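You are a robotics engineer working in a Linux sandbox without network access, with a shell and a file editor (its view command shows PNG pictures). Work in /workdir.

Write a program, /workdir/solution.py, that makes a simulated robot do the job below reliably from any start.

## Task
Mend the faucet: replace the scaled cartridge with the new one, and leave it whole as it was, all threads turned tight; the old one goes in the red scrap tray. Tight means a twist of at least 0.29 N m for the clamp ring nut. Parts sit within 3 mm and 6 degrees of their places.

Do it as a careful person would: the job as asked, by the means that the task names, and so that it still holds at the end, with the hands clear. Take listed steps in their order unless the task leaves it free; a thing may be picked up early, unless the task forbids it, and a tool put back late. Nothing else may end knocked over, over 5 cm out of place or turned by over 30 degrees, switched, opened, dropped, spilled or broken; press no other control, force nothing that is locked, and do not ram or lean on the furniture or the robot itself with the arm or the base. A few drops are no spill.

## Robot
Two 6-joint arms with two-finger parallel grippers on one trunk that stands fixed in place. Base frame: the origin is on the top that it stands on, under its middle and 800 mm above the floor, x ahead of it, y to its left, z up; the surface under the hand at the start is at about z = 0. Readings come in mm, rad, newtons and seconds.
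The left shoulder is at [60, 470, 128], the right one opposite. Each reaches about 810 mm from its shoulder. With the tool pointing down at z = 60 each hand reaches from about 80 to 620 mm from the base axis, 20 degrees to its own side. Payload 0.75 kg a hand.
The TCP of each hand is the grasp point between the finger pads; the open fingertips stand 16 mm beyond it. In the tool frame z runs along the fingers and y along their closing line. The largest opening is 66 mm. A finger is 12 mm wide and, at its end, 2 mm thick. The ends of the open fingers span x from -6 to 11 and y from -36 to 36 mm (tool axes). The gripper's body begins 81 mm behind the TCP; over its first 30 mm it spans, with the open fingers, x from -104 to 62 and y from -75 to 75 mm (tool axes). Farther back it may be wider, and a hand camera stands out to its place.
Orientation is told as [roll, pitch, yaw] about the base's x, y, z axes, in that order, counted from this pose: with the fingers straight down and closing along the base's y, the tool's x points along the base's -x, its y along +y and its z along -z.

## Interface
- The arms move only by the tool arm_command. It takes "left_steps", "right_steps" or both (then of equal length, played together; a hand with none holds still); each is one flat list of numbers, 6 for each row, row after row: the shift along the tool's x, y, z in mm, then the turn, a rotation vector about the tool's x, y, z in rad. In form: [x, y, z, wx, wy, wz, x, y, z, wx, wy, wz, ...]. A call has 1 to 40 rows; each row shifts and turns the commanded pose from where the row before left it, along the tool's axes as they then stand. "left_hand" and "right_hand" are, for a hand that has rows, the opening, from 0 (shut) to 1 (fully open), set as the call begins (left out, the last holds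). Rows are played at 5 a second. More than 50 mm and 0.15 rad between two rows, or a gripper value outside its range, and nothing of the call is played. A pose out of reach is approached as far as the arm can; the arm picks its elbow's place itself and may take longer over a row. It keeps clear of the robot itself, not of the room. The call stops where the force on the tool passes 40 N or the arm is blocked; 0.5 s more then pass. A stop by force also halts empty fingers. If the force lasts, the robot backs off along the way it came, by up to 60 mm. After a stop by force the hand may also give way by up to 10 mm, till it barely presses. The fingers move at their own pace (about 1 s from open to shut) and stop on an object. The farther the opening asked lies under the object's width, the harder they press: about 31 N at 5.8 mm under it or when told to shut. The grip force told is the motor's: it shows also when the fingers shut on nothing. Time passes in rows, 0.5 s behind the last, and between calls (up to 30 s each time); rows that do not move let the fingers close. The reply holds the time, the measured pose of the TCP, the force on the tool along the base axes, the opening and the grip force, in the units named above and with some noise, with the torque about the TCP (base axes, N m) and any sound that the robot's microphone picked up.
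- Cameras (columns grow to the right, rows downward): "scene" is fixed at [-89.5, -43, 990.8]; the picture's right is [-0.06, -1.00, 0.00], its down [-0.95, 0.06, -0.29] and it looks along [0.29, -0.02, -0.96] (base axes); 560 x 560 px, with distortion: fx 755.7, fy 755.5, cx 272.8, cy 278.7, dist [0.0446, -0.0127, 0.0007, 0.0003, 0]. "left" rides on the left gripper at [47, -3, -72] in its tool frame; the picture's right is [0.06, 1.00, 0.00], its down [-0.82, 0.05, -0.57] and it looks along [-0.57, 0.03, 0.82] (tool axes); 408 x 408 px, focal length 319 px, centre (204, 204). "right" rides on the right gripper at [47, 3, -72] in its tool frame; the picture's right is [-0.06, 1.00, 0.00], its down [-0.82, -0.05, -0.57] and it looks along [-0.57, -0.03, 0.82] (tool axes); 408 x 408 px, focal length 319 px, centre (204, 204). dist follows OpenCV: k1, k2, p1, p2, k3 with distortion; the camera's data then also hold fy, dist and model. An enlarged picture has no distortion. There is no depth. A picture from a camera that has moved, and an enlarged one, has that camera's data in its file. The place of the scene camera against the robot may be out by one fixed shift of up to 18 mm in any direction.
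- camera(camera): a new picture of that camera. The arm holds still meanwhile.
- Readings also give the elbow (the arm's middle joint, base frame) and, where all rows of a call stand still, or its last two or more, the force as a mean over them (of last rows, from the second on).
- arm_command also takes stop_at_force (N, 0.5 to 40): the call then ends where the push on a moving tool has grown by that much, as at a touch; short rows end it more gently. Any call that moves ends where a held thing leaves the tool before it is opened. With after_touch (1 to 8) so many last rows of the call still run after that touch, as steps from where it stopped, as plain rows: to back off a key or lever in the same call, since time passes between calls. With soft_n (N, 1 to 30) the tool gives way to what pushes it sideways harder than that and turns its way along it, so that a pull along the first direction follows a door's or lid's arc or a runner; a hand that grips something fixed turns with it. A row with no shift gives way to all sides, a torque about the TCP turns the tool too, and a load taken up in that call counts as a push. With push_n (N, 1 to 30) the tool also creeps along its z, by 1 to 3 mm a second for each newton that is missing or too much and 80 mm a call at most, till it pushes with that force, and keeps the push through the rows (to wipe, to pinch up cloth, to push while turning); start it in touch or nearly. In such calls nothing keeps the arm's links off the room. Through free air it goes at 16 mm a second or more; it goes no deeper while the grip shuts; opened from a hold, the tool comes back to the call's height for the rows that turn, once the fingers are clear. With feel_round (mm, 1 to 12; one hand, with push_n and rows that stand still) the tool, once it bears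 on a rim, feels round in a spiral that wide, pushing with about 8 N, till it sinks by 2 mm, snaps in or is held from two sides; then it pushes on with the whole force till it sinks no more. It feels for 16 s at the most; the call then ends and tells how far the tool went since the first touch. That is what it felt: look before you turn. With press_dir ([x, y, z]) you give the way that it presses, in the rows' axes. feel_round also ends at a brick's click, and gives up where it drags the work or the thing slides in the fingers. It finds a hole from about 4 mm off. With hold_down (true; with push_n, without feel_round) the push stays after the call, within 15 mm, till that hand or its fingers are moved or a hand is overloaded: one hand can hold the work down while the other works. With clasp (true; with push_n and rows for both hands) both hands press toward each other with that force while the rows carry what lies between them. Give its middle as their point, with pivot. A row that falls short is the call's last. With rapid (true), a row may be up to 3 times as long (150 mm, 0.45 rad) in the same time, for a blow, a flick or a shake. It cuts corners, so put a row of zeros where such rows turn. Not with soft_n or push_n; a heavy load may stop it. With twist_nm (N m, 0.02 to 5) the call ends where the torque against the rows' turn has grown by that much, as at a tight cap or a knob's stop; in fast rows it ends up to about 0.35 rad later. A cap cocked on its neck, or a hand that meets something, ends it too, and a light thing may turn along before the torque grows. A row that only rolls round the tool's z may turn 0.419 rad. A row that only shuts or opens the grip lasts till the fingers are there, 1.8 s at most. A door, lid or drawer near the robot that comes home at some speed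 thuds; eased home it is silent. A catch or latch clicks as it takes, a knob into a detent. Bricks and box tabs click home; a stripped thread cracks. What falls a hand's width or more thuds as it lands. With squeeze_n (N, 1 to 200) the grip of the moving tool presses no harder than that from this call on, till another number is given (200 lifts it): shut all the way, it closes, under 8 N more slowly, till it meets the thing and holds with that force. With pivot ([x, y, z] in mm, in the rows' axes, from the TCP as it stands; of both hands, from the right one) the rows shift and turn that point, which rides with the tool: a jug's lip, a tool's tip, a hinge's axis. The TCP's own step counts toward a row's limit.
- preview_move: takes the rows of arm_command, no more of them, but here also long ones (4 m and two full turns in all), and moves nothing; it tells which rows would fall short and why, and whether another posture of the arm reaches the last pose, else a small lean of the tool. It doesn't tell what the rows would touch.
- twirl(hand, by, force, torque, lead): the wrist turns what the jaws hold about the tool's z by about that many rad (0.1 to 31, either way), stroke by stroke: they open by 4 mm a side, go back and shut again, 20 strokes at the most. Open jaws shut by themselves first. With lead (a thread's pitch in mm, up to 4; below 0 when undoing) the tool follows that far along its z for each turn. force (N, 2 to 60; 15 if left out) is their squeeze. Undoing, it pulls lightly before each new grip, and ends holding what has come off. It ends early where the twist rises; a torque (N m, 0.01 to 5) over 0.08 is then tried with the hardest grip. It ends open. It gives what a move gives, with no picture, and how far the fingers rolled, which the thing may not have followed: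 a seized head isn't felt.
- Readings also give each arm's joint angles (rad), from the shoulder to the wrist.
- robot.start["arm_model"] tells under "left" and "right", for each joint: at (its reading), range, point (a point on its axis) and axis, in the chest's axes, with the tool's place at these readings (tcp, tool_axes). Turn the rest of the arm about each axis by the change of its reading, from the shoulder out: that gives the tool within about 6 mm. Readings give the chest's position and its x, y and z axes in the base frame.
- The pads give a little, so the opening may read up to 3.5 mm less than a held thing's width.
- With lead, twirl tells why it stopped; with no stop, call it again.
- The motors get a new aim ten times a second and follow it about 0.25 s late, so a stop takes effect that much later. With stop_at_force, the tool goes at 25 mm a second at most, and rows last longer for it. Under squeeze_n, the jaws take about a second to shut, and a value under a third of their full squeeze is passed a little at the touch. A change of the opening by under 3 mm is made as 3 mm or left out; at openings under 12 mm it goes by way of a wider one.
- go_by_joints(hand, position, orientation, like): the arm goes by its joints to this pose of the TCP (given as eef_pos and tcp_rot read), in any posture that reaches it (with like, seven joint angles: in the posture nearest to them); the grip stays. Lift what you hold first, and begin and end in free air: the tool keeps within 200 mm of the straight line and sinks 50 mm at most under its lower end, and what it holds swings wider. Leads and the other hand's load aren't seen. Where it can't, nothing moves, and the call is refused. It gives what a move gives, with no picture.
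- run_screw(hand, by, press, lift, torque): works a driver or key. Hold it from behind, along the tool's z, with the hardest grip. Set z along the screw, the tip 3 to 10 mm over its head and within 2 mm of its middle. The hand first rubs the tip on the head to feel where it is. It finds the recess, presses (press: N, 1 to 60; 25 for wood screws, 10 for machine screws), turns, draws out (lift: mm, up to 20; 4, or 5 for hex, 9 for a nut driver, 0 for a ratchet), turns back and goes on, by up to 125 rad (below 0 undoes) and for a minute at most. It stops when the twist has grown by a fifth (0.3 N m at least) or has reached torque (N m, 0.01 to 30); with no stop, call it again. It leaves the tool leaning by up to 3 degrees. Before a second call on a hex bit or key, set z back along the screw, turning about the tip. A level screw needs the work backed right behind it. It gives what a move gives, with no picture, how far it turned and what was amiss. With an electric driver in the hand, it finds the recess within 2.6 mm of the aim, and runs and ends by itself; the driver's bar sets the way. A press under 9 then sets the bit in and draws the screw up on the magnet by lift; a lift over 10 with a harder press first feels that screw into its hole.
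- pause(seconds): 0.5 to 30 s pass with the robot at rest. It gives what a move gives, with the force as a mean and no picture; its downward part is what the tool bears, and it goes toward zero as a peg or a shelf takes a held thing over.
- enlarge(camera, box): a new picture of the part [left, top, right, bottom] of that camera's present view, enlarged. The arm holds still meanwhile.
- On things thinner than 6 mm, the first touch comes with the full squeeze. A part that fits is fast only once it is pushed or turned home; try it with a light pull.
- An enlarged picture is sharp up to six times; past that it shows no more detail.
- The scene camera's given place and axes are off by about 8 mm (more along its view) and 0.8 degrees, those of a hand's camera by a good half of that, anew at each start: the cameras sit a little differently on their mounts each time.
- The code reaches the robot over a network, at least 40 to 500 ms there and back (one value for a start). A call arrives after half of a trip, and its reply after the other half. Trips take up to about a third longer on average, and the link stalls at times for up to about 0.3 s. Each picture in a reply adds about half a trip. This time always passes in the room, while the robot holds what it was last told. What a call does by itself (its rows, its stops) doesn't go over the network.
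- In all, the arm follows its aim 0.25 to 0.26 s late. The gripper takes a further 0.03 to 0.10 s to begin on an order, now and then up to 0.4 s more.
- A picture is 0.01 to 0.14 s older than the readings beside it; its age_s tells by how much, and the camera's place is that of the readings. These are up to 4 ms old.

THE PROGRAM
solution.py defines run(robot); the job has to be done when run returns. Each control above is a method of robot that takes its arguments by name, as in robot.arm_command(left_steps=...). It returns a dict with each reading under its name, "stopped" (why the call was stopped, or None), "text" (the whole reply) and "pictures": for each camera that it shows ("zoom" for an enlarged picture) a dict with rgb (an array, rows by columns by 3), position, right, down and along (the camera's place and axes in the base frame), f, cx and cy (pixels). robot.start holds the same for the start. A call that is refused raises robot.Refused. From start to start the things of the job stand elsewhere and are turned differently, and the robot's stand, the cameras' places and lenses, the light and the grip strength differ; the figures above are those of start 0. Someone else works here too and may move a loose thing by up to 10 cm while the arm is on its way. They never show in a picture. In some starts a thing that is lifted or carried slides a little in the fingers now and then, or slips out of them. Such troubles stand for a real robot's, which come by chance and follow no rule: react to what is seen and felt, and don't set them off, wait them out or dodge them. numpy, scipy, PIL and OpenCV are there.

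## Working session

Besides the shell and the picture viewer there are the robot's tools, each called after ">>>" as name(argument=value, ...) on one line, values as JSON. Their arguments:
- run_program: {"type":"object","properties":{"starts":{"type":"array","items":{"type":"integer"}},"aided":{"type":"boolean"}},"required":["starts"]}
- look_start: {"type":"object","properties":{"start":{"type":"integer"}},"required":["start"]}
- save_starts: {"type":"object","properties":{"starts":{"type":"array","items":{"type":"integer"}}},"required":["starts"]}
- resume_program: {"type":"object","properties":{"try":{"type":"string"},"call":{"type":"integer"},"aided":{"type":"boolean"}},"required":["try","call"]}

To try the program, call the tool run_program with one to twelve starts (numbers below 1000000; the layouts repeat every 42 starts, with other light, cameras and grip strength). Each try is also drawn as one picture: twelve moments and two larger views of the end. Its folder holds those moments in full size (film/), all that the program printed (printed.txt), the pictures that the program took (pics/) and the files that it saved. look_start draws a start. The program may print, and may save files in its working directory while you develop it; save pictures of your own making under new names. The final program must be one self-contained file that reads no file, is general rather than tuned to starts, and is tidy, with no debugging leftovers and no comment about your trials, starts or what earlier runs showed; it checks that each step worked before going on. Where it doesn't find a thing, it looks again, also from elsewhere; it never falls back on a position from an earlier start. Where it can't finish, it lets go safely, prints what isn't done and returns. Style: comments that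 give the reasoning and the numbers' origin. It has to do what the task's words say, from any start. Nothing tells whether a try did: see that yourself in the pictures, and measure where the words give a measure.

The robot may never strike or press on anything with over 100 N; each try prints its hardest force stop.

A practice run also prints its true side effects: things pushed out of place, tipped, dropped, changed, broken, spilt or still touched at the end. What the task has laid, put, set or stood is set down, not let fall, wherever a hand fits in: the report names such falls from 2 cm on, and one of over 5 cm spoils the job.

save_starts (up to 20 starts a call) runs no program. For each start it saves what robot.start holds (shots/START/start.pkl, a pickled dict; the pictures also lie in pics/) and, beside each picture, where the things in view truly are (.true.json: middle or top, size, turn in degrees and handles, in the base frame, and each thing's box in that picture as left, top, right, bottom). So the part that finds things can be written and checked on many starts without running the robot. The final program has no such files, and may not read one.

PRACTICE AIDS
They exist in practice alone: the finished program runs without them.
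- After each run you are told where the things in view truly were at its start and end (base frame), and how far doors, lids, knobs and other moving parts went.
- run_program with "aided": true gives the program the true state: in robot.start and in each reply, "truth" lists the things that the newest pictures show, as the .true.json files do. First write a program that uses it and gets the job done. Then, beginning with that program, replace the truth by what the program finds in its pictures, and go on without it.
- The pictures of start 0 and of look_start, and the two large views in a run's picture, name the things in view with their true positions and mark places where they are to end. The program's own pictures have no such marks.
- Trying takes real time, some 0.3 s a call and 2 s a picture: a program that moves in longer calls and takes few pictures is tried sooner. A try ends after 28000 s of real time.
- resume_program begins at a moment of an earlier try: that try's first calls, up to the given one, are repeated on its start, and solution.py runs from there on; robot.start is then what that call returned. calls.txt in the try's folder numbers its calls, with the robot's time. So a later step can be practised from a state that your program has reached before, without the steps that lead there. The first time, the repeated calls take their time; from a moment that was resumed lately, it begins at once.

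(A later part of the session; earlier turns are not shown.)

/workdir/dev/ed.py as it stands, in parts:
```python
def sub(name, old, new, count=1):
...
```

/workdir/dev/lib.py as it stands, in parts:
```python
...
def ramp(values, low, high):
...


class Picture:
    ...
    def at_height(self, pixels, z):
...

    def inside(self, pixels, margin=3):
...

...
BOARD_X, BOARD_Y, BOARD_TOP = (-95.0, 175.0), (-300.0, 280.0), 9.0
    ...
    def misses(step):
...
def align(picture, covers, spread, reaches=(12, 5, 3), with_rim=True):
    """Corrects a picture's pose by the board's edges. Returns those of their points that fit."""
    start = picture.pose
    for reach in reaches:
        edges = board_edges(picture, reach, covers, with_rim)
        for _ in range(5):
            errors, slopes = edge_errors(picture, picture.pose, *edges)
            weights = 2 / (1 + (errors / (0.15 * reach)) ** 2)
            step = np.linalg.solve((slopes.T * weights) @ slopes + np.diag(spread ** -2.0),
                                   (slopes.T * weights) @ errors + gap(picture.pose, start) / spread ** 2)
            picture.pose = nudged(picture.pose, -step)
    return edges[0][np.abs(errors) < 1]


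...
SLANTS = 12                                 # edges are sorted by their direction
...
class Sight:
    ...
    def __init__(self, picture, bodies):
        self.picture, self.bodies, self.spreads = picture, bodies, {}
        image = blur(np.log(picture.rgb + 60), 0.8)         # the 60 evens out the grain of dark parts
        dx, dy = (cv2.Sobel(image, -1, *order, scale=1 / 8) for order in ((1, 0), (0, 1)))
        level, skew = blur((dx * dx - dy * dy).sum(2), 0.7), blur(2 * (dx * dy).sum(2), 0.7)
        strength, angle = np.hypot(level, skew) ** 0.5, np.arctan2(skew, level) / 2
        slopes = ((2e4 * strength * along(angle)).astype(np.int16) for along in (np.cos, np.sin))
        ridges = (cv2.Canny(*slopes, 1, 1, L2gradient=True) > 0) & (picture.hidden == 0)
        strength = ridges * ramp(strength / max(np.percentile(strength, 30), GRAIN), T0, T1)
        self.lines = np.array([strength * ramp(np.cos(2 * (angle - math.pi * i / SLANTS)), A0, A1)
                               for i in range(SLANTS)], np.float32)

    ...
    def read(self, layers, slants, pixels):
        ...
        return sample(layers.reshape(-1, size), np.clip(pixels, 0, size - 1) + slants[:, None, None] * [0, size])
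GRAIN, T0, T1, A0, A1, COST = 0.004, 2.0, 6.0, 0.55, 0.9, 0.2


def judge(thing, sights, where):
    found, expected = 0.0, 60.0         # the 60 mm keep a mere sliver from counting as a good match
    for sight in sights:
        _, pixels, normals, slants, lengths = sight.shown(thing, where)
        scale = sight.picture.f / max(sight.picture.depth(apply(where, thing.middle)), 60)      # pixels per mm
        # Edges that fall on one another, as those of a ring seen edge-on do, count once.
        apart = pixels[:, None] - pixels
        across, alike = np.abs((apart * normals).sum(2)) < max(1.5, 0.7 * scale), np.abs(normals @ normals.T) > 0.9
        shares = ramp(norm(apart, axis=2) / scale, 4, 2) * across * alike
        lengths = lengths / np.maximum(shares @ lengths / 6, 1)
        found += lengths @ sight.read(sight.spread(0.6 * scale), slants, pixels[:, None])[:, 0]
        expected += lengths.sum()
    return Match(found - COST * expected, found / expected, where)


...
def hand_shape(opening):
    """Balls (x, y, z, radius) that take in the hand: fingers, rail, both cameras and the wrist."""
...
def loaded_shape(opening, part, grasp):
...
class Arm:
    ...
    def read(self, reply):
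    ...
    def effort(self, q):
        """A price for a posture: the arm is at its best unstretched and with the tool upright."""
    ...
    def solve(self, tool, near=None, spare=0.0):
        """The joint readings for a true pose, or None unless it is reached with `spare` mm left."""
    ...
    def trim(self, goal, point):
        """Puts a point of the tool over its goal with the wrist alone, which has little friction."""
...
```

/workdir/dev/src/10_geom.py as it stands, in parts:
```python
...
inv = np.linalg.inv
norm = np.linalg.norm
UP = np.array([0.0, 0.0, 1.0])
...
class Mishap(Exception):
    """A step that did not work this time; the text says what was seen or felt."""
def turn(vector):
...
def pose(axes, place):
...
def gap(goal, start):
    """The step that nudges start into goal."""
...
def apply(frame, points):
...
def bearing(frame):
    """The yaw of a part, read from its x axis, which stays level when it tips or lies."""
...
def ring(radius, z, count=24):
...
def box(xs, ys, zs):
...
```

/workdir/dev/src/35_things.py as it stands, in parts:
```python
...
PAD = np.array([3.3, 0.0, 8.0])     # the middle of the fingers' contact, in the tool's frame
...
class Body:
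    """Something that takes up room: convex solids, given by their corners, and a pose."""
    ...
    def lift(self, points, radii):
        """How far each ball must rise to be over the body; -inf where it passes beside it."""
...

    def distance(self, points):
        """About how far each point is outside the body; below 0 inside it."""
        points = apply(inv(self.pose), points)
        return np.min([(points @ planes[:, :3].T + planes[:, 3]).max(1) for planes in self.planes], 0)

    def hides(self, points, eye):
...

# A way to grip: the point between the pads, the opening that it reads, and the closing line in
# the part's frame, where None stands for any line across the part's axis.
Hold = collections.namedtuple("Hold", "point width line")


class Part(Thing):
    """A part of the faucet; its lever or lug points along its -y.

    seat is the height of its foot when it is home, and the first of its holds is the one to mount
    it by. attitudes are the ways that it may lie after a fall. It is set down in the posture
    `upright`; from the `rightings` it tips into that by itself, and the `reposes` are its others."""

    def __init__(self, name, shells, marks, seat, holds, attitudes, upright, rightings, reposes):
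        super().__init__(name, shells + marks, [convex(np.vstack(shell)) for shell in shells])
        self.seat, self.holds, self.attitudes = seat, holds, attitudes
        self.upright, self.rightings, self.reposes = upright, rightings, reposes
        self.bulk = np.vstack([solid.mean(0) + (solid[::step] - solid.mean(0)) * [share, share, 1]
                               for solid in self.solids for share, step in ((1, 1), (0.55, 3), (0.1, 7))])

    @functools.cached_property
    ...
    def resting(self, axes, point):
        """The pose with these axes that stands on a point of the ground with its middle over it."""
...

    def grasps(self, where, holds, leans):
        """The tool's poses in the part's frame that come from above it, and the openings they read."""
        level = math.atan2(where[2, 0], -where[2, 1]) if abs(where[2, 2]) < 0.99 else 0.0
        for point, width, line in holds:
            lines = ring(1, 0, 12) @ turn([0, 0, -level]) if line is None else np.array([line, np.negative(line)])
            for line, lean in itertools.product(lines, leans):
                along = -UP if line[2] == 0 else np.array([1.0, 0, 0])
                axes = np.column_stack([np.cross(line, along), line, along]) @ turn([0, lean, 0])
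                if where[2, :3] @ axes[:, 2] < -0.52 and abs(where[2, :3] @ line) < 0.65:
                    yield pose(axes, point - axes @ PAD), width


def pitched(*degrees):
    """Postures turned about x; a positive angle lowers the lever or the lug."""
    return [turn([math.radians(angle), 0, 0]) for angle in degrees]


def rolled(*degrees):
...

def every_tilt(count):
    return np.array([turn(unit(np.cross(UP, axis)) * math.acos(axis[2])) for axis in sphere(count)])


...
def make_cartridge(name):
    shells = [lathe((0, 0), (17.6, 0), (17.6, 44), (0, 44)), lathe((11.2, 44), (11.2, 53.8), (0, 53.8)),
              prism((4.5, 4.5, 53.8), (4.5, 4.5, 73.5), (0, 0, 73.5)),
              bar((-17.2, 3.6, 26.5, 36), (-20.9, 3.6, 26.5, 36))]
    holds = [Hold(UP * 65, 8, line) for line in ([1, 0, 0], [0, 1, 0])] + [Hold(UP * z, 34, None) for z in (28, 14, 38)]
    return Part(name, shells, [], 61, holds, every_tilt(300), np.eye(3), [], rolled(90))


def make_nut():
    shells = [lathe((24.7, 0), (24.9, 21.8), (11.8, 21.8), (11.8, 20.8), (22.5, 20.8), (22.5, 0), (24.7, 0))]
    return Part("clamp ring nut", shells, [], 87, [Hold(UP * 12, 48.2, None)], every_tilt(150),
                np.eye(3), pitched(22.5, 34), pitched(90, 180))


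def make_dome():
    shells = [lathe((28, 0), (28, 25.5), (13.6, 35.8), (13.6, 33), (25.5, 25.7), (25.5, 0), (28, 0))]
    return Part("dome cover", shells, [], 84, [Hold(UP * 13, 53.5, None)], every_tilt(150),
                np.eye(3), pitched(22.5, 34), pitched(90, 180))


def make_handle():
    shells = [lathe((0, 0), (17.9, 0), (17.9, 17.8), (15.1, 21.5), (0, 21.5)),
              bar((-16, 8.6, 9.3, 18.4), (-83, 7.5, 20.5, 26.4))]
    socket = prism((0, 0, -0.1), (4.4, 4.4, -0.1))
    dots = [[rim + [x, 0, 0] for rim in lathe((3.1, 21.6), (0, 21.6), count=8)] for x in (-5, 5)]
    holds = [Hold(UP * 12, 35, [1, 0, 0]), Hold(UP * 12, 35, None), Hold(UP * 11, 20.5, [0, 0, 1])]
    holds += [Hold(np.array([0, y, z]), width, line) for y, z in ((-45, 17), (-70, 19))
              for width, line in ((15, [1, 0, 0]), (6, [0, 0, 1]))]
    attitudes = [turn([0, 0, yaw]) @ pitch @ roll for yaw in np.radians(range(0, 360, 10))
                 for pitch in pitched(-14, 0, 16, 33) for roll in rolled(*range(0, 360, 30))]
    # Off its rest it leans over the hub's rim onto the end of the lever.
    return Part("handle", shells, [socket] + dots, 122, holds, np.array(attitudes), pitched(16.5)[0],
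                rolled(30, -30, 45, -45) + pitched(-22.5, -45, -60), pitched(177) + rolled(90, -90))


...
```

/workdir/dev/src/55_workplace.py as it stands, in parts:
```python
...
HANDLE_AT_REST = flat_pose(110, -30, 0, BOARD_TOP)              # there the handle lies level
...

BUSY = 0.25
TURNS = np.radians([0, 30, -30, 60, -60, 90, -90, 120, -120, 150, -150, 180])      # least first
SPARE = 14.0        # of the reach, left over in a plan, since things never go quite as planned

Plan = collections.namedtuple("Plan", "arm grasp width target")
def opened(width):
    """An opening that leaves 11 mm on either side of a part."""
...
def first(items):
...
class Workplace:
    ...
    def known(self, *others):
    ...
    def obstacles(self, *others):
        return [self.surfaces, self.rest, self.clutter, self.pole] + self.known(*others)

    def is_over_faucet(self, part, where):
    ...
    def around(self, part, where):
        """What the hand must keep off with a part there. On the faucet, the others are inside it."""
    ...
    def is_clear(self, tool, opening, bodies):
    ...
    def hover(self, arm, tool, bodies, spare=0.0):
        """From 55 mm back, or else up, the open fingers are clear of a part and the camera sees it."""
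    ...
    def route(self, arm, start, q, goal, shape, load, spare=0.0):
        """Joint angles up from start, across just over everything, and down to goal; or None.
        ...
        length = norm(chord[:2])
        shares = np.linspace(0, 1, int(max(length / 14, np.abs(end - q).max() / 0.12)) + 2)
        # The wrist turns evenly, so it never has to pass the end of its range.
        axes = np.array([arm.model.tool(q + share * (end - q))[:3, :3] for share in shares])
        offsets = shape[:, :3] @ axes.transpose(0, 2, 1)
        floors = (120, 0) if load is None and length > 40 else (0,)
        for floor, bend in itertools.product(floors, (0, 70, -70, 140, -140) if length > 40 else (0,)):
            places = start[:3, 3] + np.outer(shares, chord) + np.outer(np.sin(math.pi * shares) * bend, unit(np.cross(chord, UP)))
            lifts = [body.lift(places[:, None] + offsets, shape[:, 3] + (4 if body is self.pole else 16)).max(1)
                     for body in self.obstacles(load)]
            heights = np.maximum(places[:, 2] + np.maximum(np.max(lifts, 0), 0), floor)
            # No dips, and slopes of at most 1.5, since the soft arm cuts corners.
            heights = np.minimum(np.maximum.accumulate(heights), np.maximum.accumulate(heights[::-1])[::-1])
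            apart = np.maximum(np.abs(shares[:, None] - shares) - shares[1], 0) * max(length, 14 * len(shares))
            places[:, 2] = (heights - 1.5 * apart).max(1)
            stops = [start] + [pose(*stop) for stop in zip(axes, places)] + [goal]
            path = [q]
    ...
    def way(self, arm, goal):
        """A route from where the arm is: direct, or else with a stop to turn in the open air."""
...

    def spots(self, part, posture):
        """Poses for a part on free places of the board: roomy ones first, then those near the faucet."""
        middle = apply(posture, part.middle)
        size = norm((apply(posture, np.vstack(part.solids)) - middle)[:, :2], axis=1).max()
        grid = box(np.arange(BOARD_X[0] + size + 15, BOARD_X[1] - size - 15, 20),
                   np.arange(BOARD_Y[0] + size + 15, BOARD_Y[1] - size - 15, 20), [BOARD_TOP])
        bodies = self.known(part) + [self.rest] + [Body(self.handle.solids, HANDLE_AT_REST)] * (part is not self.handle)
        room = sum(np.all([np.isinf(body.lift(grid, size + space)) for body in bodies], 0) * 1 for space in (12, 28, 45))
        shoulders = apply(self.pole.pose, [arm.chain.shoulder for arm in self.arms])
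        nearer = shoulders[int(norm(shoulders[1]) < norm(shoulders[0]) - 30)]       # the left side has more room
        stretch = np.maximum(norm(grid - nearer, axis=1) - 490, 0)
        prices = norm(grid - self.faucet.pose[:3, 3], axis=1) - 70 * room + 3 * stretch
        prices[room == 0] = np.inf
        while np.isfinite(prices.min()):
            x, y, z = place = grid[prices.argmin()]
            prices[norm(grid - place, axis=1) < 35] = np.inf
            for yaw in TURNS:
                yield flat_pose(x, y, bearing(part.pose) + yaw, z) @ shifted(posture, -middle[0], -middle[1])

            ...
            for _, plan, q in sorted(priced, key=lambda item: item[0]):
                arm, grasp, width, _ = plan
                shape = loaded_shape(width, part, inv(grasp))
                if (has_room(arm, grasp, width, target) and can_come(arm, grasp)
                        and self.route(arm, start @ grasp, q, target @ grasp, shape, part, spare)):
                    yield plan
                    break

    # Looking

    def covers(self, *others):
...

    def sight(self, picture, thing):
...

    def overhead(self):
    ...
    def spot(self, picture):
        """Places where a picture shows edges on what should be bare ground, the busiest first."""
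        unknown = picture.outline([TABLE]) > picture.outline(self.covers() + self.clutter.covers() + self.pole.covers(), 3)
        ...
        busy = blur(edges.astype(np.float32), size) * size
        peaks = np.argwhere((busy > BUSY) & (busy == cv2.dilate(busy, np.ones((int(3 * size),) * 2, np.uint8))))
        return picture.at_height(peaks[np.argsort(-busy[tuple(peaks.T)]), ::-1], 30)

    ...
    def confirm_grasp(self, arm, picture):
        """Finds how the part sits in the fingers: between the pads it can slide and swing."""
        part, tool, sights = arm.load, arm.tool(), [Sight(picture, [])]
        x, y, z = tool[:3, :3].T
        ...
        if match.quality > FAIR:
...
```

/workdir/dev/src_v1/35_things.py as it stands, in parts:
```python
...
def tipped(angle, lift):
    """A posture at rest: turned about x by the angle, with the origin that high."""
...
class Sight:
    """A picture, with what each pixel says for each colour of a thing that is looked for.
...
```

```bash
cd /workdir; ls runs | tail -40 | tr '\n' ' '; echo; ls runs/030_start96; grep -h -i -l "moved" runs/*/printed.txt | head; grep -h "confirm.*False" runs/0[23]*/trace.txt | cut -c1-200 | head -30; grep -h "faucet False" runs/*/trace.txt | head; cat dev/src/20_picture.py | sed -n 1,110p
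```

```text
018_start2 019_start2 020_start2 021_start2 022_start2 023_start2 024_start0 025_start0 026_start2 027_start2 028_start28 029_start0 029_start21 029_start3 029_start30 030_start119 030_start42 030_start52 030_start53 030_start57 030_start68 030_start70 030_start71 030_start75 030_start76 030_start80 030_start82 031_start104 031_start114 031_start118 031_start120 031_start85 031_start86 031_start88 031_start89 031_start92 031_start93 031_start95 031_start96 032_start75 
runs/007_start11/printed.txt
runs/007_start4/printed.txt
runs/007_start46/printed.txt
runs/024_start0/printed.txt
runs/025_start0/printed.txt
 176   367 confirm scrap tray False q0.03 [ 101.8 -231.     9. ] b-0 t0 LOST | true c[ 100. -230.   23.] b0 t0 (mine c[ 101.8 -231.    23. ])
 181   380 confirm scrap tray False q0.04 [ 101.6 -230.7    9. ] b-1 t0 LOST | true c[ 100. -230.   23.] b0 t0 (mine c[ 101.6 -230.7   23. ])
 186   392 confirm scrap tray False q0.03 [ 101.9 -231.2    9. ] b1 t0 LOST | true c[ 100. -230.   23.] b0 t0 (mine c[ 101.9 -231.2   23. ])
 191   404 confirm scrap tray False q0.04 [ 102.1 -231.2    9. ] b1 t0 LOST | true c[ 100. -230.   23.] b0 t0 (mine c[ 102.1 -231.2   23. ])
 196   416 confirm scrap tray False q0.00 [ 102.1 -230.3    9. ] b-0 t0 LOST | true c[ 100. -230.   23.] b0 t0 (mine c[ 102.1 -230.3   23. ])
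 201   429 confirm scrap tray False q0.03 [ 102.6 -230.6    9. ] b-0 t0 LOST | true c[ 100. -230.   23.] b0 t0 (mine c[ 102.6 -230.6   23. ])
 207   442 confirm scrap tray False q0.05 [ 102.4 -231.3    9. ] b-1 t0 LOST | true c[ 100. -230.   23.] b0 t0 (mine c[ 102.4 -231.3   23. ])
 212   454 confirm scrap tray False q0.05 [ 101.7 -230.6    9. ] b1 t0 LOST | true c[ 100. -230.   23.] b0 t0 (mine c[ 101.7 -230.6   23. ])
 217   466 confirm scrap tray False q0.03 [ 102.2 -230.7    9. ] b1 t0 LOST | true c[ 100. -230.   23.] b0 t0 (mine c[ 102.2 -230.7   23. ])
 222   479 confirm scrap tray False q0.04 [ 101.6 -230.5    9. ] b1 t0 LOST | true c[ 100. -230.   23.] b0 t0 (mine c[ 101.6 -230.5   23. ])
 227   492 confirm scrap tray False q0.00 [ 101.8 -230.1    9. ] b1 t0 LOST | true c[ 100. -230.   23.] b0 t0 (mine c[ 101.8 -230.1   23. ])
 232   504 confirm scrap tray False q0.24 [ 102.3 -230.6    9. ] b-0 t0 LOST | true c[ 100. -230.   23.] b0 t0 (mine c[ 102.3 -230.6   23. ])
 238   518 confirm scrap tray False q0.05 [ 101.9 -231.4    9. ] b0 t0 LOST | true c[ 100. -230.   23.] b0 t0 (mine c[ 101.9 -231.4   23. ])
 243   530 confirm scrap tray False q0.41 [ 101.9 -231.8    9. ] b1 t0 LOST | true c[ 100. -230.   23.] b0 t0 (mine c[ 101.9 -231.8   23. ])
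 248   542 confirm scrap tray False q0.04 [ 101.9 -230.5    9. ] b-0 t0 LOST | true c[ 100. -230.   23.] b0 t0 (mine c[ 101.9 -230.5   23. ])
 253   555 confirm scrap tray False q0.25 [ 101.9 -231.4    9. ] b0 t0 LOST | true c[ 100. -230.   23.] b0 t0 (mine c[ 101.9 -231.4   23. ])
 258   568 confirm scrap tray False q0.03 [ 101.8 -231.1    9. ] b-0 t0 LOST | true c[ 100. -230.   23.] b0 t0 (mine c[ 101.8 -231.1   23. ])
 263   580 confirm scrap tray False q0.04 [ 102.1 -230.6    9. ] b1 t0 LOST | true c[ 100. -230.   23.] b0 t0 (mine c[ 102.1 -230.6   23. ])
 269   593 confirm scrap tray False q0.02 [ 102.1 -231.3    9. ] b0 t0 LOST | true c[ 100. -230.   23.] b0 t0 (mine c[ 102.1 -231.3   23. ])
 274   606 confirm scrap tray False q0.04 [ 101.8 -230.9    9. ] b0 t0 LOST | true c[ 100. -230.   23.] b0 t0 (mine c[ 101.8 -230.9   23. ])
 279   618 confirm scrap tray False q0.04 [ 101.7 -231.6    9. ] b1 t0 LOST | true c[ 100. -230.   23.] b0 t0 (mine c[ 101.7 -231.6   23. ])
 284   630 confirm scrap tray False q0.03 [ 101.7 -231.6    9. ] b-1 t0 LOST | true c[ 100. -230.   23.] b0 t0 (mine c[ 101.7 -231.6   23. ])
 289   642 confirm scrap tray False q0.38 [ 102.1 -230.2    9. ] b1 t0 LOST | true c[ 100. -230.   23.] b0 t0 (mine c[ 102.1 -230.2   23. ])
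 294   654 confirm scrap tray False q0.03 [ 102.4 -230.8    9. ] b0 t0 LOST | true c[ 100. -230.   23.] b0 t0 (mine c[ 102.4 -230.8   23. ])
 300   668 confirm scrap tray False q0.04 [ 102.4 -230.7    9. ] b-0 t0 LOST | true c[ 100. -230.   23.] b0 t0 (mine c[ 102.4 -230.7   23. ])
 305   680 confirm scrap tray False q0.03 [ 102.5 -230.9    9. ] b-0 t0 LOST | true c[ 100. -230.   23.] b0 t0 (mine c[ 102.5 -230.9   23. ])
 310   692 confirm scrap tray False q0.06 [ 101.5 -230.4    9. ] b1 t0 LOST | true c[ 100. -230.   23.] b0 t0 (mine c[ 101.5 -230.4   23. ])
 315   704 confirm scrap tray False q0.04 [ 101.4 -230.8    9. ] b-1 t0 LOST | true c[ 100. -230.   23.] b0 t0 (mine c[ 101.4 -230.8   23. ])
 320   716 confirm scrap tray False q0.02 [ 103.1 -230.6    9. ] b1 t0 LOST | true c[ 100. -230.   23.] b0 t0 (mine c[ 103.1 -230.6   23. ])
 325   729 confirm scrap tray False q0.02 [ 102.  -230.5    9. ] b-0 t0 LOST | true c[ 100. -230.   23.] b0 t0 (mine c[ 102.  -230.5   23. ])
# ---------------------------------------------------------------------------------------------
# Pictures
# ---------------------------------------------------------------------------------------------

def sample(image, pixels):
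    """Bilinear samples at an (n, m, 2) array of pixels."""
    pixels = np.asarray(pixels, np.float32)
    return cv2.remap(image, pixels[..., 0], pixels[..., 1], cv2.INTER_LINEAR,
                     borderMode=cv2.BORDER_REPLICATE)


def blur(image, sigma):
    return cv2.GaussianBlur(image, (0, 0), sigma)


def ramp(values, low, high):
    return np.clip((values - low) / (high - low), 0, 1)


class Picture:
    """A pinhole picture. Its pose starts as the robot told it and is corrected by its owner."""

    def __init__(self, data):
        self.f, self.size = data["f"], data["rgb"].shape[0]
        self.centre = np.array([data["cx"], data["cy"]]) - 0.5      # told from the pixel's corner
        rgb = data["rgb"]
        if data.get("dist") is not None:
            cx, cy = self.centre
            lens = np.array([[self.f, 0, cx], [0, data.get("fy", self.f), cy], [0, 0, 1]])
            ideal = np.array([[self.f, 0, cx], [0, self.f, cy], [0, 0, 1]])
            rgb = cv2.undistort(rgb, lens, np.asarray(data["dist"], float), None, ideal)
        self.rgb = rgb.astype(np.float32)
        axes = np.column_stack([data["right"], data["down"], data["along"]])
        self.pose = pose(Rotation.from_matrix(axes).as_matrix(), data["position"])
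        # Ratios of the colours stay the same in a shadow, unlike the brightness.
        smooth = blur(self.rgb, 0.9) + 6
        self.blue = np.log(smooth[..., 2] / smooth[..., 0])
        self.warm = np.log(smooth[..., 0] / smooth[..., 1])
        self.light = smooth.mean(2)
        self.board_blue = self._board_level()
        self.hidden = np.zeros(self.blue.shape, np.uint8)           # behind the hand's own fingers

    def _board_level(self):
        """The board is by far the largest blue thing: about 0.8 to 1.2, by the colour cast."""
        counts, edges = np.histogram(self.blue[self.light > 25], 45, (0.6, 1.5))
        if counts.sum() < 300:
            return 1.0
        return float(edges[np.convolve(counts, np.ones(7), "same").argmax()]) + 0.01

    def hide_robot(self):
        """The robot's own head and arms are dark, and reach in from the picture's border."""
        dark = (self.light < 0.3 * np.percentile(self.light, 90)) & (self.blue < self.board_blue - 0.15)
        labels = cv2.connectedComponents(np.pad(dark, 1, constant_values=True).astype(np.uint8))[1]
        robot = cv2.morphologyEx((labels == labels[0, 0]).astype(np.uint8), cv2.MORPH_CLOSE, np.ones((21, 21), np.uint8))
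        self.hidden = cv2.dilate(robot, np.ones((9, 9), np.uint8))[1:-1, 1:-1]

    def project(self, points, camera=None):
        camera = self.pose if camera is None else camera
        local = (np.asarray(points, float) - camera[:3, 3]) @ camera[:3, :3]
        return self.f * local[..., :2] / np.maximum(local[..., 2:], 1.0) + self.centre

    def depth(self, points, camera=None):
        camera = self.pose if camera is None else camera
        return (np.asarray(points, float) - camera[:3, 3]) @ camera[:3, 2]

    def rays(self, pixels):
        local = (np.asarray(pixels, float) - self.centre) / self.f
        return np.concatenate([local, np.ones_like(local[..., :1])], -1) @ self.pose[:3, :3].T

    def at_height(self, pixels, z):
        rays = self.rays(pixels)
        reach = (z - self.pose[2, 3]) / np.minimum(rays[..., 2:], -1e-3)
        return self.pose[:3, 3] + reach * rays

    def inside(self, pixels, margin=3):
        return ((pixels > margin) & (pixels < self.size - 1 - margin)).all(-1)

    def lookup(self, image, pixels):
        index = np.clip(np.rint(pixels), 0, self.size - 1).astype(int)
        return image[index[..., 1], index[..., 0]]

    def paint(self, canvas, points, value, camera=None):
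        """Fills the outline of a convex solid on a canvas of any scale."""
        camera = self.pose if camera is None else camera
        local = (points - camera[:3, 3]) @ camera[:3, :3]
        near = local[:, 2] < 10
        if near.all():
            return
        if near.any():      # cut off what lies behind the lens
            behind, ahead = local[near][:, None], local[~near][None]
            share = (10 - behind[..., 2:]) / (ahead[..., 2:] - behind[..., 2:])
            local = np.vstack([local[~near], (behind + share * (ahead - behind)).reshape(-1, 3)])
        pixels = self.f * local[:, :2] / local[:, 2:] + self.centre
        pixels = (pixels + 0.5) * canvas.shape[0] / self.size - 0.5
        cv2.fillConvexPoly(canvas, cv2.convexHull(np.rint(pixels * 8).astype(np.int32)), value,
                           cv2.LINE_8, 3)

    def outline(self, solids, margin=0, camera=None):
        mask = np.zeros(self.blue.shape, np.uint8)
        for solid in solids:
            self.paint(mask, solid, 1, camera)
        return cv2.dilate(mask, np.ones((2 * margin + 1,) * 2, np.uint8)) if margin else mask

    def normals(self, points, tangents, camera=None):
        """Where the points of an edge fall in the picture, and the edge's normals there."""
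        pixels = self.project(points, camera)
        along = unit(self.project(points + 0.1 * tangents, camera) - pixels)
        return pixels, np.c_[-along[:, 1], along[:, 0]]

ls: cannot access 'runs/030_start96': No such file or directory
```

```bash
cd /workdir; grep -h "confirm.*False" runs/0*/trace.txt | grep -v "scrap tray" | cut -c1-200 | head -20; echo; grep -h -i "moved" runs/*/printed.txt | head -5; cat runs/032_start75/printed.txt; ls runs/032_start75; cat dev/q3.py | head -50
```

```text
 199   441 confirm new cartridge False q0.68 [-163.8   80.6   17.4] b93 t90  | true c[-156.   85.   17.] b-177 t90 (mine c[-126.9   82.8   17.4])
 201   449 confirm new cartridge False q0.39 [-163.8   80.6   17.4] b93 t90 LOST | true c[-156.   85.   17.] b-177 t90 (mine c[-126.9   82.8   17.4])
 206   467 confirm new cartridge False q0.69 [-164.3   80.3   17.4] b93 t90  | true c[-156.   85.   17.] b-177 t90 (mine c[-127.3   82.5   17.4])
 208   474 confirm new cartridge False q0.36 [-164.3   80.3   17.4] b93 t90 LOST | true c[-156.   85.   17.] b-177 t90 (mine c[-127.3   82.5   17.4])
 213   492 confirm new cartridge False q0.69 [-163.9   81.    17.4] b92 t90  | true c[-156.   85.   17.] b-177 t90 (mine c[-126.9   82.3   17.4])
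 215   500 confirm new cartridge False q0.37 [-163.9   81.    17.4] b92 t90 LOST | true c[-156.   85.   17.] b-177 t90 (mine c[-126.9   82.3   17.4])
 220   518 confirm new cartridge False q0.68 [-163.9   80.6   17.4] b93 t90  | true c[-156.   85.   17.] b-177 t90 (mine c[-127.    82.5   17.4])
 222   527 confirm new cartridge False q0.35 [-163.9   80.6   17.4] b93 t90 LOST | true c[-156.   85.   17.] b-177 t90 (mine c[-127.    82.5   17.4])
 227   544 confirm new cartridge False q0.68 [-164.1   80.6   17.4] b93 t90  | true c[-156.   85.   17.] b-177 t90 (mine c[-127.1   82.3   17.4])
 229   553 confirm new cartridge False q0.36 [-164.1   80.6   17.4] b93 t90 LOST | true c[-156.   85.   17.] b-177 t90 (mine c[-127.1   82.3   17.4])
 238   576 confirm new cartridge False q0.68 [-163.8   80.5   17.4] b93 t90  | true c[-156.   85.   17.] b-177 t90 (mine c[-126.9   82.4   17.4])
 240   583 confirm new cartridge False q0.37 [-163.8   80.5   17.4] b93 t90 LOST | true c[-156.   85.   17.] b-177 t90 (mine c[-126.9   82.4   17.4])
 245   602 confirm new cartridge False q0.69 [-164.    80.7   17.4] b93 t90  | true c[-156.   85.   17.] b-177 t90 (mine c[-127.1   82.6   17.4])
 247   610 confirm new cartridge False q0.37 [-164.    80.7   17.4] b93 t90 LOST | true c[-156.   85.   17.] b-177 t90 (mine c[-127.1   82.6   17.4])
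 252   628 confirm new cartridge False q0.67 [-163.7   80.    17.4] b94 t90  | true c[-156.   85.   17.] b-177 t90 (mine c[-126.8   82.5   17.4])
 254   636 confirm new cartridge False q0.34 [-163.7   80.    17.4] b94 t90 LOST | true c[-156.   85.   17.] b-177 t90 (mine c[-126.8   82.5   17.4])
 259   654 confirm new cartridge False q0.69 [-164.2   80.4   17.4] b93 t90  | true c[-156.   85.   17.] b-177 t90 (mine c[-127.3   82.5   17.4])
 261   662 confirm new cartridge False q0.36 [-164.2   80.4   17.4] b93 t90 LOST | true c[-156.   85.   17.] b-177 t90 (mine c[-127.3   82.5   17.4])
 266   680 confirm new cartridge False q0.77 [-119.9   82.2   17.4] b-88 t90  | true c[-156.   85.   17.] b-177 t90 (mine c[-156.9   80.6   17.4])
 434   800 confirm dome cover False q0.00 [129.2  64.2   9. ] b0 t0 LOST | true c[103. 154.  27.] b-4 t1 (mine c[129.2  64.2  27. ])

[200, 0, 300] [0, 0, 0] it found no way there; nothing moved
[240, -30, 260] [0, 0.3, 0] it found no way there; nothing moved
[280, 0, 220] [0, 0.4, 0] it found no way there; nothing moved
[300, -60, 200] [0, 0.5, 0] it found no way there; nothing moved
[200, -60, 260] [0, 0.2, 0] it found no way there; nothing moved
The nut is tight: 0.46 N m after 3.0 turns.
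The faucet is mended.
calls.txt
film
film.png
pics
printed.txt
solution.py
from q import *
rows=collections.defaultdict(list); rng=np.random.default_rng(0)
for r in sorted(glob.glob('/workdir/runs/030_start*'))+sorted(glob.glob('/workdir/runs/031_start*')):
    for s in shots(r.split('/')[-1]):
        kind,_,nm=s['tag'].partition(' ')
        if kind!=sys.argv[1]: continue
        W=world(s); th=named(W,nm); p=pic(s); t=truth(s,nm); tag=f"{r[-12:].split('start')[1]}:{s['n']}"
        if kind=='confirm' and t:
            sg=[W.sight(p,th)]; m=fit_pose(th,sg,th.pose,ON_THE_FLAT)
            d=apply(m.pose,th.middle)-t['c']; ok=norm(d[:2])<5 and abs(tilt_of(m.pose)*57.3-t['tilt'])<8
            off=[fit_pose(th,sg,nudged(m.pose,np.r_[k*math.cos(a),k*math.sin(a),0,0,0,rng.normal(0,.3)]),ON_THE_FLAT) for k in (8,14,25,40) for a in rng.uniform(0,6.3,3)]
            fq=max([o.quality for o in off if norm(gap(o.pose,m.pose)[:3])>3]+[0])
            rows[nm+('' if p.size<500 else ' OH')].append((ok,m.quality,fq,tag))
        if kind=='grasp':
            tool=s['tool']; sights=[Sight(p,[])]; x,y,z=tool[:3,:3].T
            fr=np.array([np.r_[2*x,0,0,0],np.r_[2*z,0,0,0],np.r_[0,0,0,0.03*y]])
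            kept=fit_pose(th,sights,th.pose,fr/2,(1.5,1,1)); moved=best(fit_pose(th,sights,shifted(th.pose,z=-d),fr) for d in range(0,25,4))
            st=gap(moved.pose,th.pose); rows[nm].append((kept.quality,moved.quality,st@np.r_[x,0,0,0],st@np.r_[z,0,0,0],57.3*st[3:]@y,tag))
for nm,R in rows.items():
    if sys.argv[1]=='confirm':
        g=[r for r in R if r[0]]
        print(nm,len(g),'q',100*np.percentile([r[1] for r in g],[0,10,50,100]) if g else '','false',100*np.percentile([r[2] for r in g],[50,90,100]) if g else '','low',[r[3] for r in g if r[1]<0.3],'wrong',[(r[3],round(float(r[1]),2)) for r in R if not r[0]])
    else:
        A=np.array([r[:5] for r in R]); print(nm,len(R),'kept',100*np.percentile(A[:,0],[0,10,50]),'med step',np.median(A[:,2:],0),'sd',1.5*np.median(np.abs(A[:,2:]-np.median(A[:,2:],0)),0))
        print('   ',[(r[5],*[round(float(v),2 if i<2 else 1) for i,v in enumerate(r[:5])]) for r in R if r[1]>r[0]+0.06 or r[0]<0.25])
```

```bash
cd /workdir/dev; cat > e1.py <<'EOF'
from ed import sub
import re
# ---- things
sub('35','''# A way to grip: the point between the pads, the opening that it reads, and the closing line in
# the part's frame, where None stands for any line across the part's axis.
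Hold = collections.namedtuple("Hold", "point width line")
''','''# A way to grip: the point between the pads, the opening that it reads, and the closing line in
# the part's frame, where None stands for any line across the part's axis. A hold that is good for
# work on the faucet also tells how far the hand may then lean off the part's axis.
Hold = collections.namedtuple("Hold", "point width line lean", defaults=[-1])
LEANS = np.arange(-16, 16) * math.pi / 16
''')
sub('35','''    seat is the height of its foot when it is home, and the first of its holds is the one to mount
    it by. attitudes are the ways that it may lie after a fall. It is set down in the posture
    `upright`; from the `rightings` it tips into that by itself, and the `reposes` are its others."""
''','''    seat is the height of its foot when it is home, and attitudes are the ways that it may lie
    after a fall. It is set down in the posture `upright`; from the `rightings` it tips into that
    by itself, and the `reposes` are the ones between, for a part that is upside down."""
''')
s=open('src/35_things.py').read()
a=s.index('    def grasps(self, where'); b=s.index('def pitched')
s=s[:a]+'''    def grasps(self, where, mounting):
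        """The tool's poses in the part's frame that come from above it, and the openings they read."""
        level = math.atan2(where[2, 0], -where[2, 1]) if abs(where[2, 2]) < 0.99 else 0.0
        for point, width, line, most in self.holds:
            lines = ring(1, 0, 12) @ turn([0, 0, -level]) if line is None else np.array([line, np.negative(line)])
            hand = hand_shape(width + 18)       # the balls stand 7 mm proud of the fingers' inner faces
            for line, lean in itertools.product(lines, LEANS[np.abs(LEANS) <= most] if mounting else LEANS):
                along = -UP if line[2] == 0 else np.array([1.0, 0, 0])
                axes = np.column_stack([np.cross(line, along), line, along]) @ turn([0, lean, 0])
                grasp = pose(axes, point - axes @ PAD)
                if is_from_above(where @ grasp) and (self.outside(apply(grasp, hand[:, :3])) > hand[:, 3]).all():
                    yield grasp, width


def is_from_above(tool):
    """The hand leans by 70 degrees at most, and its fingers are side by side rather than stacked."""
    return tool[2, 2] < -0.34 and abs(tool[2, 1]) < 0.65


'''+s[b:]
open('src/35_things.py','w').write(s)
sub('35','''    def distance(self, points):
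        """About how far each point is outside the body; below 0 inside it."""
        points = apply(inv(self.pose), points)
        return np.min([(points @ planes[:, :3].T + planes[:, 3]).max(1) for planes in self.planes], 0)
''','''    def outside(self, points):
        """About how far each point, given in the body's own frame, is outside it; below 0 inside."""
        return np.min([(points @ planes[:, :3].T + planes[:, 3]).max(1) for planes in self.planes], 0)

    def distance(self, points):
        return self.outside(apply(inv(self.pose), points))
''')
sub('35','''def every_tilt(count):''','''def tipped(*degrees):
    """Postures of a round part, tipped toward any of its sides."""
    return [pitch @ turn([0, 0, spin]) for pitch in pitched(*degrees) for spin in np.radians(range(0, 360, 30))]


def every_tilt(count):''')
sub('35','''    holds = [Hold(UP * 65, 8, line) for line in ([1, 0, 0], [0, 1, 0])] + [Hold(UP * z, 34, None) for z in (28, 14, 38)]
    return Part(name, shells, [], 61, holds, every_tilt(300), np.eye(3), [], rolled(90))''',
'''    holds = [Hold(UP * 65, 8, line, 0.4) for line in ([1, 0, 0], [0, 1, 0])]
    holds += [Hold(UP * z, 34, None) for z in (28, 14, 38)]
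    return Part(name, shells, [], 61, holds, every_tilt(300), np.eye(3), [], tipped(90))''')
sub('35','''[Hold(UP * 12, 48.2, None)], every_tilt(150),
                np.eye(3), pitched(22.5, 34), pitched(90, 180))''','''[Hold(UP * 12, 48.2, None, 0)], every_tilt(150),
                np.eye(3), tipped(22.5, 34), tipped(90))''')
sub('35','''[Hold(UP * 13, 53.5, None)], every_tilt(150),
                np.eye(3), pitched(22.5, 34), pitched(90, 180))''','''[Hold(UP * 13, 53.5, None, 0)], every_tilt(150),
                np.eye(3), tipped(22.5, 34), tipped(90))''')
sub('35','Hold(UP * 12, 35, [1, 0, 0]), Hold','Hold(UP * 12, 35, [1, 0, 0], 0), Hold')
sub('35','pitched(177) + rolled(90, -90))','rolled(90, -90) + pitched(177))')
# ---- matching constants
sub('37','''GRAIN, T0, T1, A0, A1, COST = 0.004, 2.0, 6.0, 0.55, 0.9, 0.2
''','')
sub('37','''        strength = ridges * ramp(strength / max(np.percentile(strength, 30), GRAIN), T0, T1)
        self.lines = np.array([strength * ramp(np.cos(2 * (angle - math.pi * i / SLANTS)), A0, A1)
''','''        # An edge counts in full from six times the grain on, and within 13 degrees of its slant.
        strength = ridges * ramp(strength / max(np.percentile(strength, 30), 0.004), 2, 6)
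        self.lines = np.array([strength * ramp(np.cos(2 * (angle - math.pi * i / SLANTS)), 0.55, 0.9)
''')
sub('37','found - COST * expected','found - 0.2 * expected')
# ---- arm
sub('50','''        for _ in range(5):
            tool = self.tool()
            if norm((apply(goal, point) - apply(tool, point))[:2]) < within and abs(gap(goal, tool)[5]) < 0.02:
                break
            self.trim(goal, point)
''','''        misses = []
        for _ in range(5):
            tool = self.tool()
            misses.append(norm((apply(goal, point) - apply(tool, point))[:2]))
            if misses[-1] < within and abs(gap(goal, tool)[5]) < 0.02:
                break
            if len(misses) > 2 and misses[-1] > max(misses[-3], 2.0):       # something holds the hand
                break
            self.trim(goal, point)
''')
# ---- workplace
sub('55','BUSY = 0.25\n','')
sub('55','''(busy > BUSY) &''','''(busy > 0.5) &''')
sub('55','''        return picture.at_height(peaks[np.argsort(-busy[tuple(peaks.T)]), ::-1], 30)''','''        return picture.at_height(peaks[np.argsort(-busy[tuple(peaks.T)])[:2], ::-1], 30)''')
sub('55','''"""Places where a picture shows edges on what should be bare ground, the busiest first."""''','''"""The two places where a picture shows the most edges on what should be bare ground."""''')
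sub('55','''        return [self.surfaces, self.rest, self.clutter, self.pole] + self.known(*others)
''','''        """A lost thing counts where it was last seen: what fell may lie anywhere under that place."""
        placed = [thing for thing in self.things if thing.pose is not None and thing not in others]
        return [self.surfaces, self.rest, self.clutter, self.pole] + placed
''')
sub('55','(4 if body is self.pole else 16)','(4 if body is self.pole else CLEARANCE)')
sub('55','''SPARE = 14.0 ''','''CLEARANCE = 20.0    # over things on the way; a load may have slid 15 mm down in the fingers
SPARE = 14.0 ''')
s=open('src/55_workplace.py').read()
a=s.index('    def spots(self'); b=s.index('    # Looking')
s=s[:a]+'''    def spots(self, part, postures):
        """Poses for a part on free places of the board: roomy ones first, then those near the faucet."""
        size = max([norm(((part.corners - part.middle) @ axes.T)[:, :2], axis=1).max() for axes in postures], default=0)
        grid = box(np.arange(BOARD_X[0] + size + 15, BOARD_X[1] - size - 15, 20),
                   np.arange(BOARD_Y[0] + size + 15, BOARD_Y[1] - size - 15, 20), [BOARD_TOP])
        bodies = self.known(part) + [self.rest] + [Body(self.handle.solids, HANDLE_AT_REST)] * (part is not self.handle)
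        room = sum(np.all([np.isinf(body.lift(grid, size + space)) for body in bodies], 0) * 1 for space in (12, 28, 45))
        shoulders = apply(self.pole.pose, [arm.chain.shoulder for arm in self.arms])
        nearer = shoulders[int(norm(shoulders[1]) < norm(shoulders[0]) - 30)]       # the left side has more room
        stretch = np.maximum(norm(grid - nearer, axis=1) - 490, 0)
        prices = norm(grid - self.faucet.pose[:3, 3], axis=1) - 70 * room + 3 * stretch
        prices[room == 0] = np.inf
        for _ in range(12):
            if np.isinf(prices.min()):
                return
            place = grid[prices.argmin()]
            prices[norm(grid - place, axis=1) < 60] = np.inf
            for axes, yaw in itertools.product(postures, TURNS):
                yield part.resting(turn([0, 0, bearing(part.pose) + yaw]) @ axes, place)

    def plans(self, part, start, targets, mounting):
        """The easiest arm and grasp for taking a part from start to each target that has one."""
        holder = self.holder(part) if start is part.pose else None
        spare = SPARE if holder is None else SPARE / 3

        def has_room(arm, grasp, width, where):
            bodies = self.around(part, where)
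            return (self.is_clear(where @ grasp, opened(width), bodies)
                    and self.hover(arm, where @ grasp, bodies, spare) is not None)

        def can_come(arm, grasp):
            return (holder is not None or start is not part.pose
                    or self.way(arm, self.hover(arm, start @ grasp, self.around(part, start))))

        options = [] if holder is None else [(holder, inv(holder.grasp), holder.width, holder.q)]
        for (grasp, width), arm in itertools.product(part.grasps(start, mounting), self.arms) if holder is None else ():
            q = arm.solve(start @ grasp, None, spare)
            if q is not None and has_room(arm, grasp, width, start):
                options.append((arm, grasp, width, q))
        for target in targets:
            priced = []
            for arm, grasp, width, q in options:
                tool = target @ grasp
                end = arm.solve(tool, None, spare) if is_from_above(tool) else None
                if end is not None:
                    # A grasp far from the middle lets the part swing between the pads.
                    price = arm.effort(q) + arm.effort(end) + norm(apply(grasp, PAD) - part.holds[0].point) / 40
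                    priced.append((price, Plan(arm, grasp, width, target), q))
            for _, plan, q in sorted(priced, key=lambda item: item[0]):
                arm, grasp, width, _ = plan
                shape = loaded_shape(width, part, inv(grasp))
                if (has_room(arm, grasp, width, target) and can_come(arm, grasp)
                        and self.route(arm, start @ grasp, q, target @ grasp, shape, part, spare)):
                    yield plan
                    break

    def detour(self, part, targets, mounting):
        """A plan that sets a part down nearer to what is needed, where no one grasp gets it there.

        A hand at the table can turn a part by about 90 degrees, so it may take several of them."""
        def righted():
            return self.spots(part, [part.upright] + part.rightings)

        as_it_is = turn([0, 0, -bearing(part.pose)]) @ part.pose[:3, :3]
        stages = [([part.upright], targets, mounting), (part.rightings, None, False),
                  (part.reposes, righted, False), ([as_it_is], None, False)]
        for postures, onward, onward_mounting in stages:
            for plan in self.plans(part, part.pose, self.spots(part, postures), part in self.mounted):
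                if onward is None or first(self.plans(part, plan.target, onward(), onward_mounting)):
                    return plan
        raise Mishap("no arm can take the %s where it should go" % part.name)

'''+s[b:]
open('src/55_workplace.py','w').write(s)
sub('55','part, tool, sights = arm.load, arm.tool(), [Sight(picture, [])]','part, tool, sights = arm.load, arm.tool(), [self.sight(picture, arm.load)]')
EOF
python3 e1.py; grep -n "def apply" -A2 src/10_geom.py; grep -n "hand_shape" src/*.py
```

```text
62:def apply(frame, points):
63-    return np.asarray(points, float) @ frame[:3, :3].T + frame[:3, 3]
64-
src/35_things.py:133:            hand = hand_shape(width + 18)       # the balls stand 7 mm proud of the fingers' inner faces
src/50_arm.py:7:def hand_shape(opening):
src/50_arm.py:18:    return np.vstack([hand_shape(opening), np.c_[apply(grasp, part.bulk), np.zeros(len(part.bulk))]])
src/50_arm.py:67:        return hand_shape(self.opening) if self.load is None else loaded_shape(self.opening, self.load, self.grasp)
src/55_workplace.py:137:        balls = hand_shape(opening)
```

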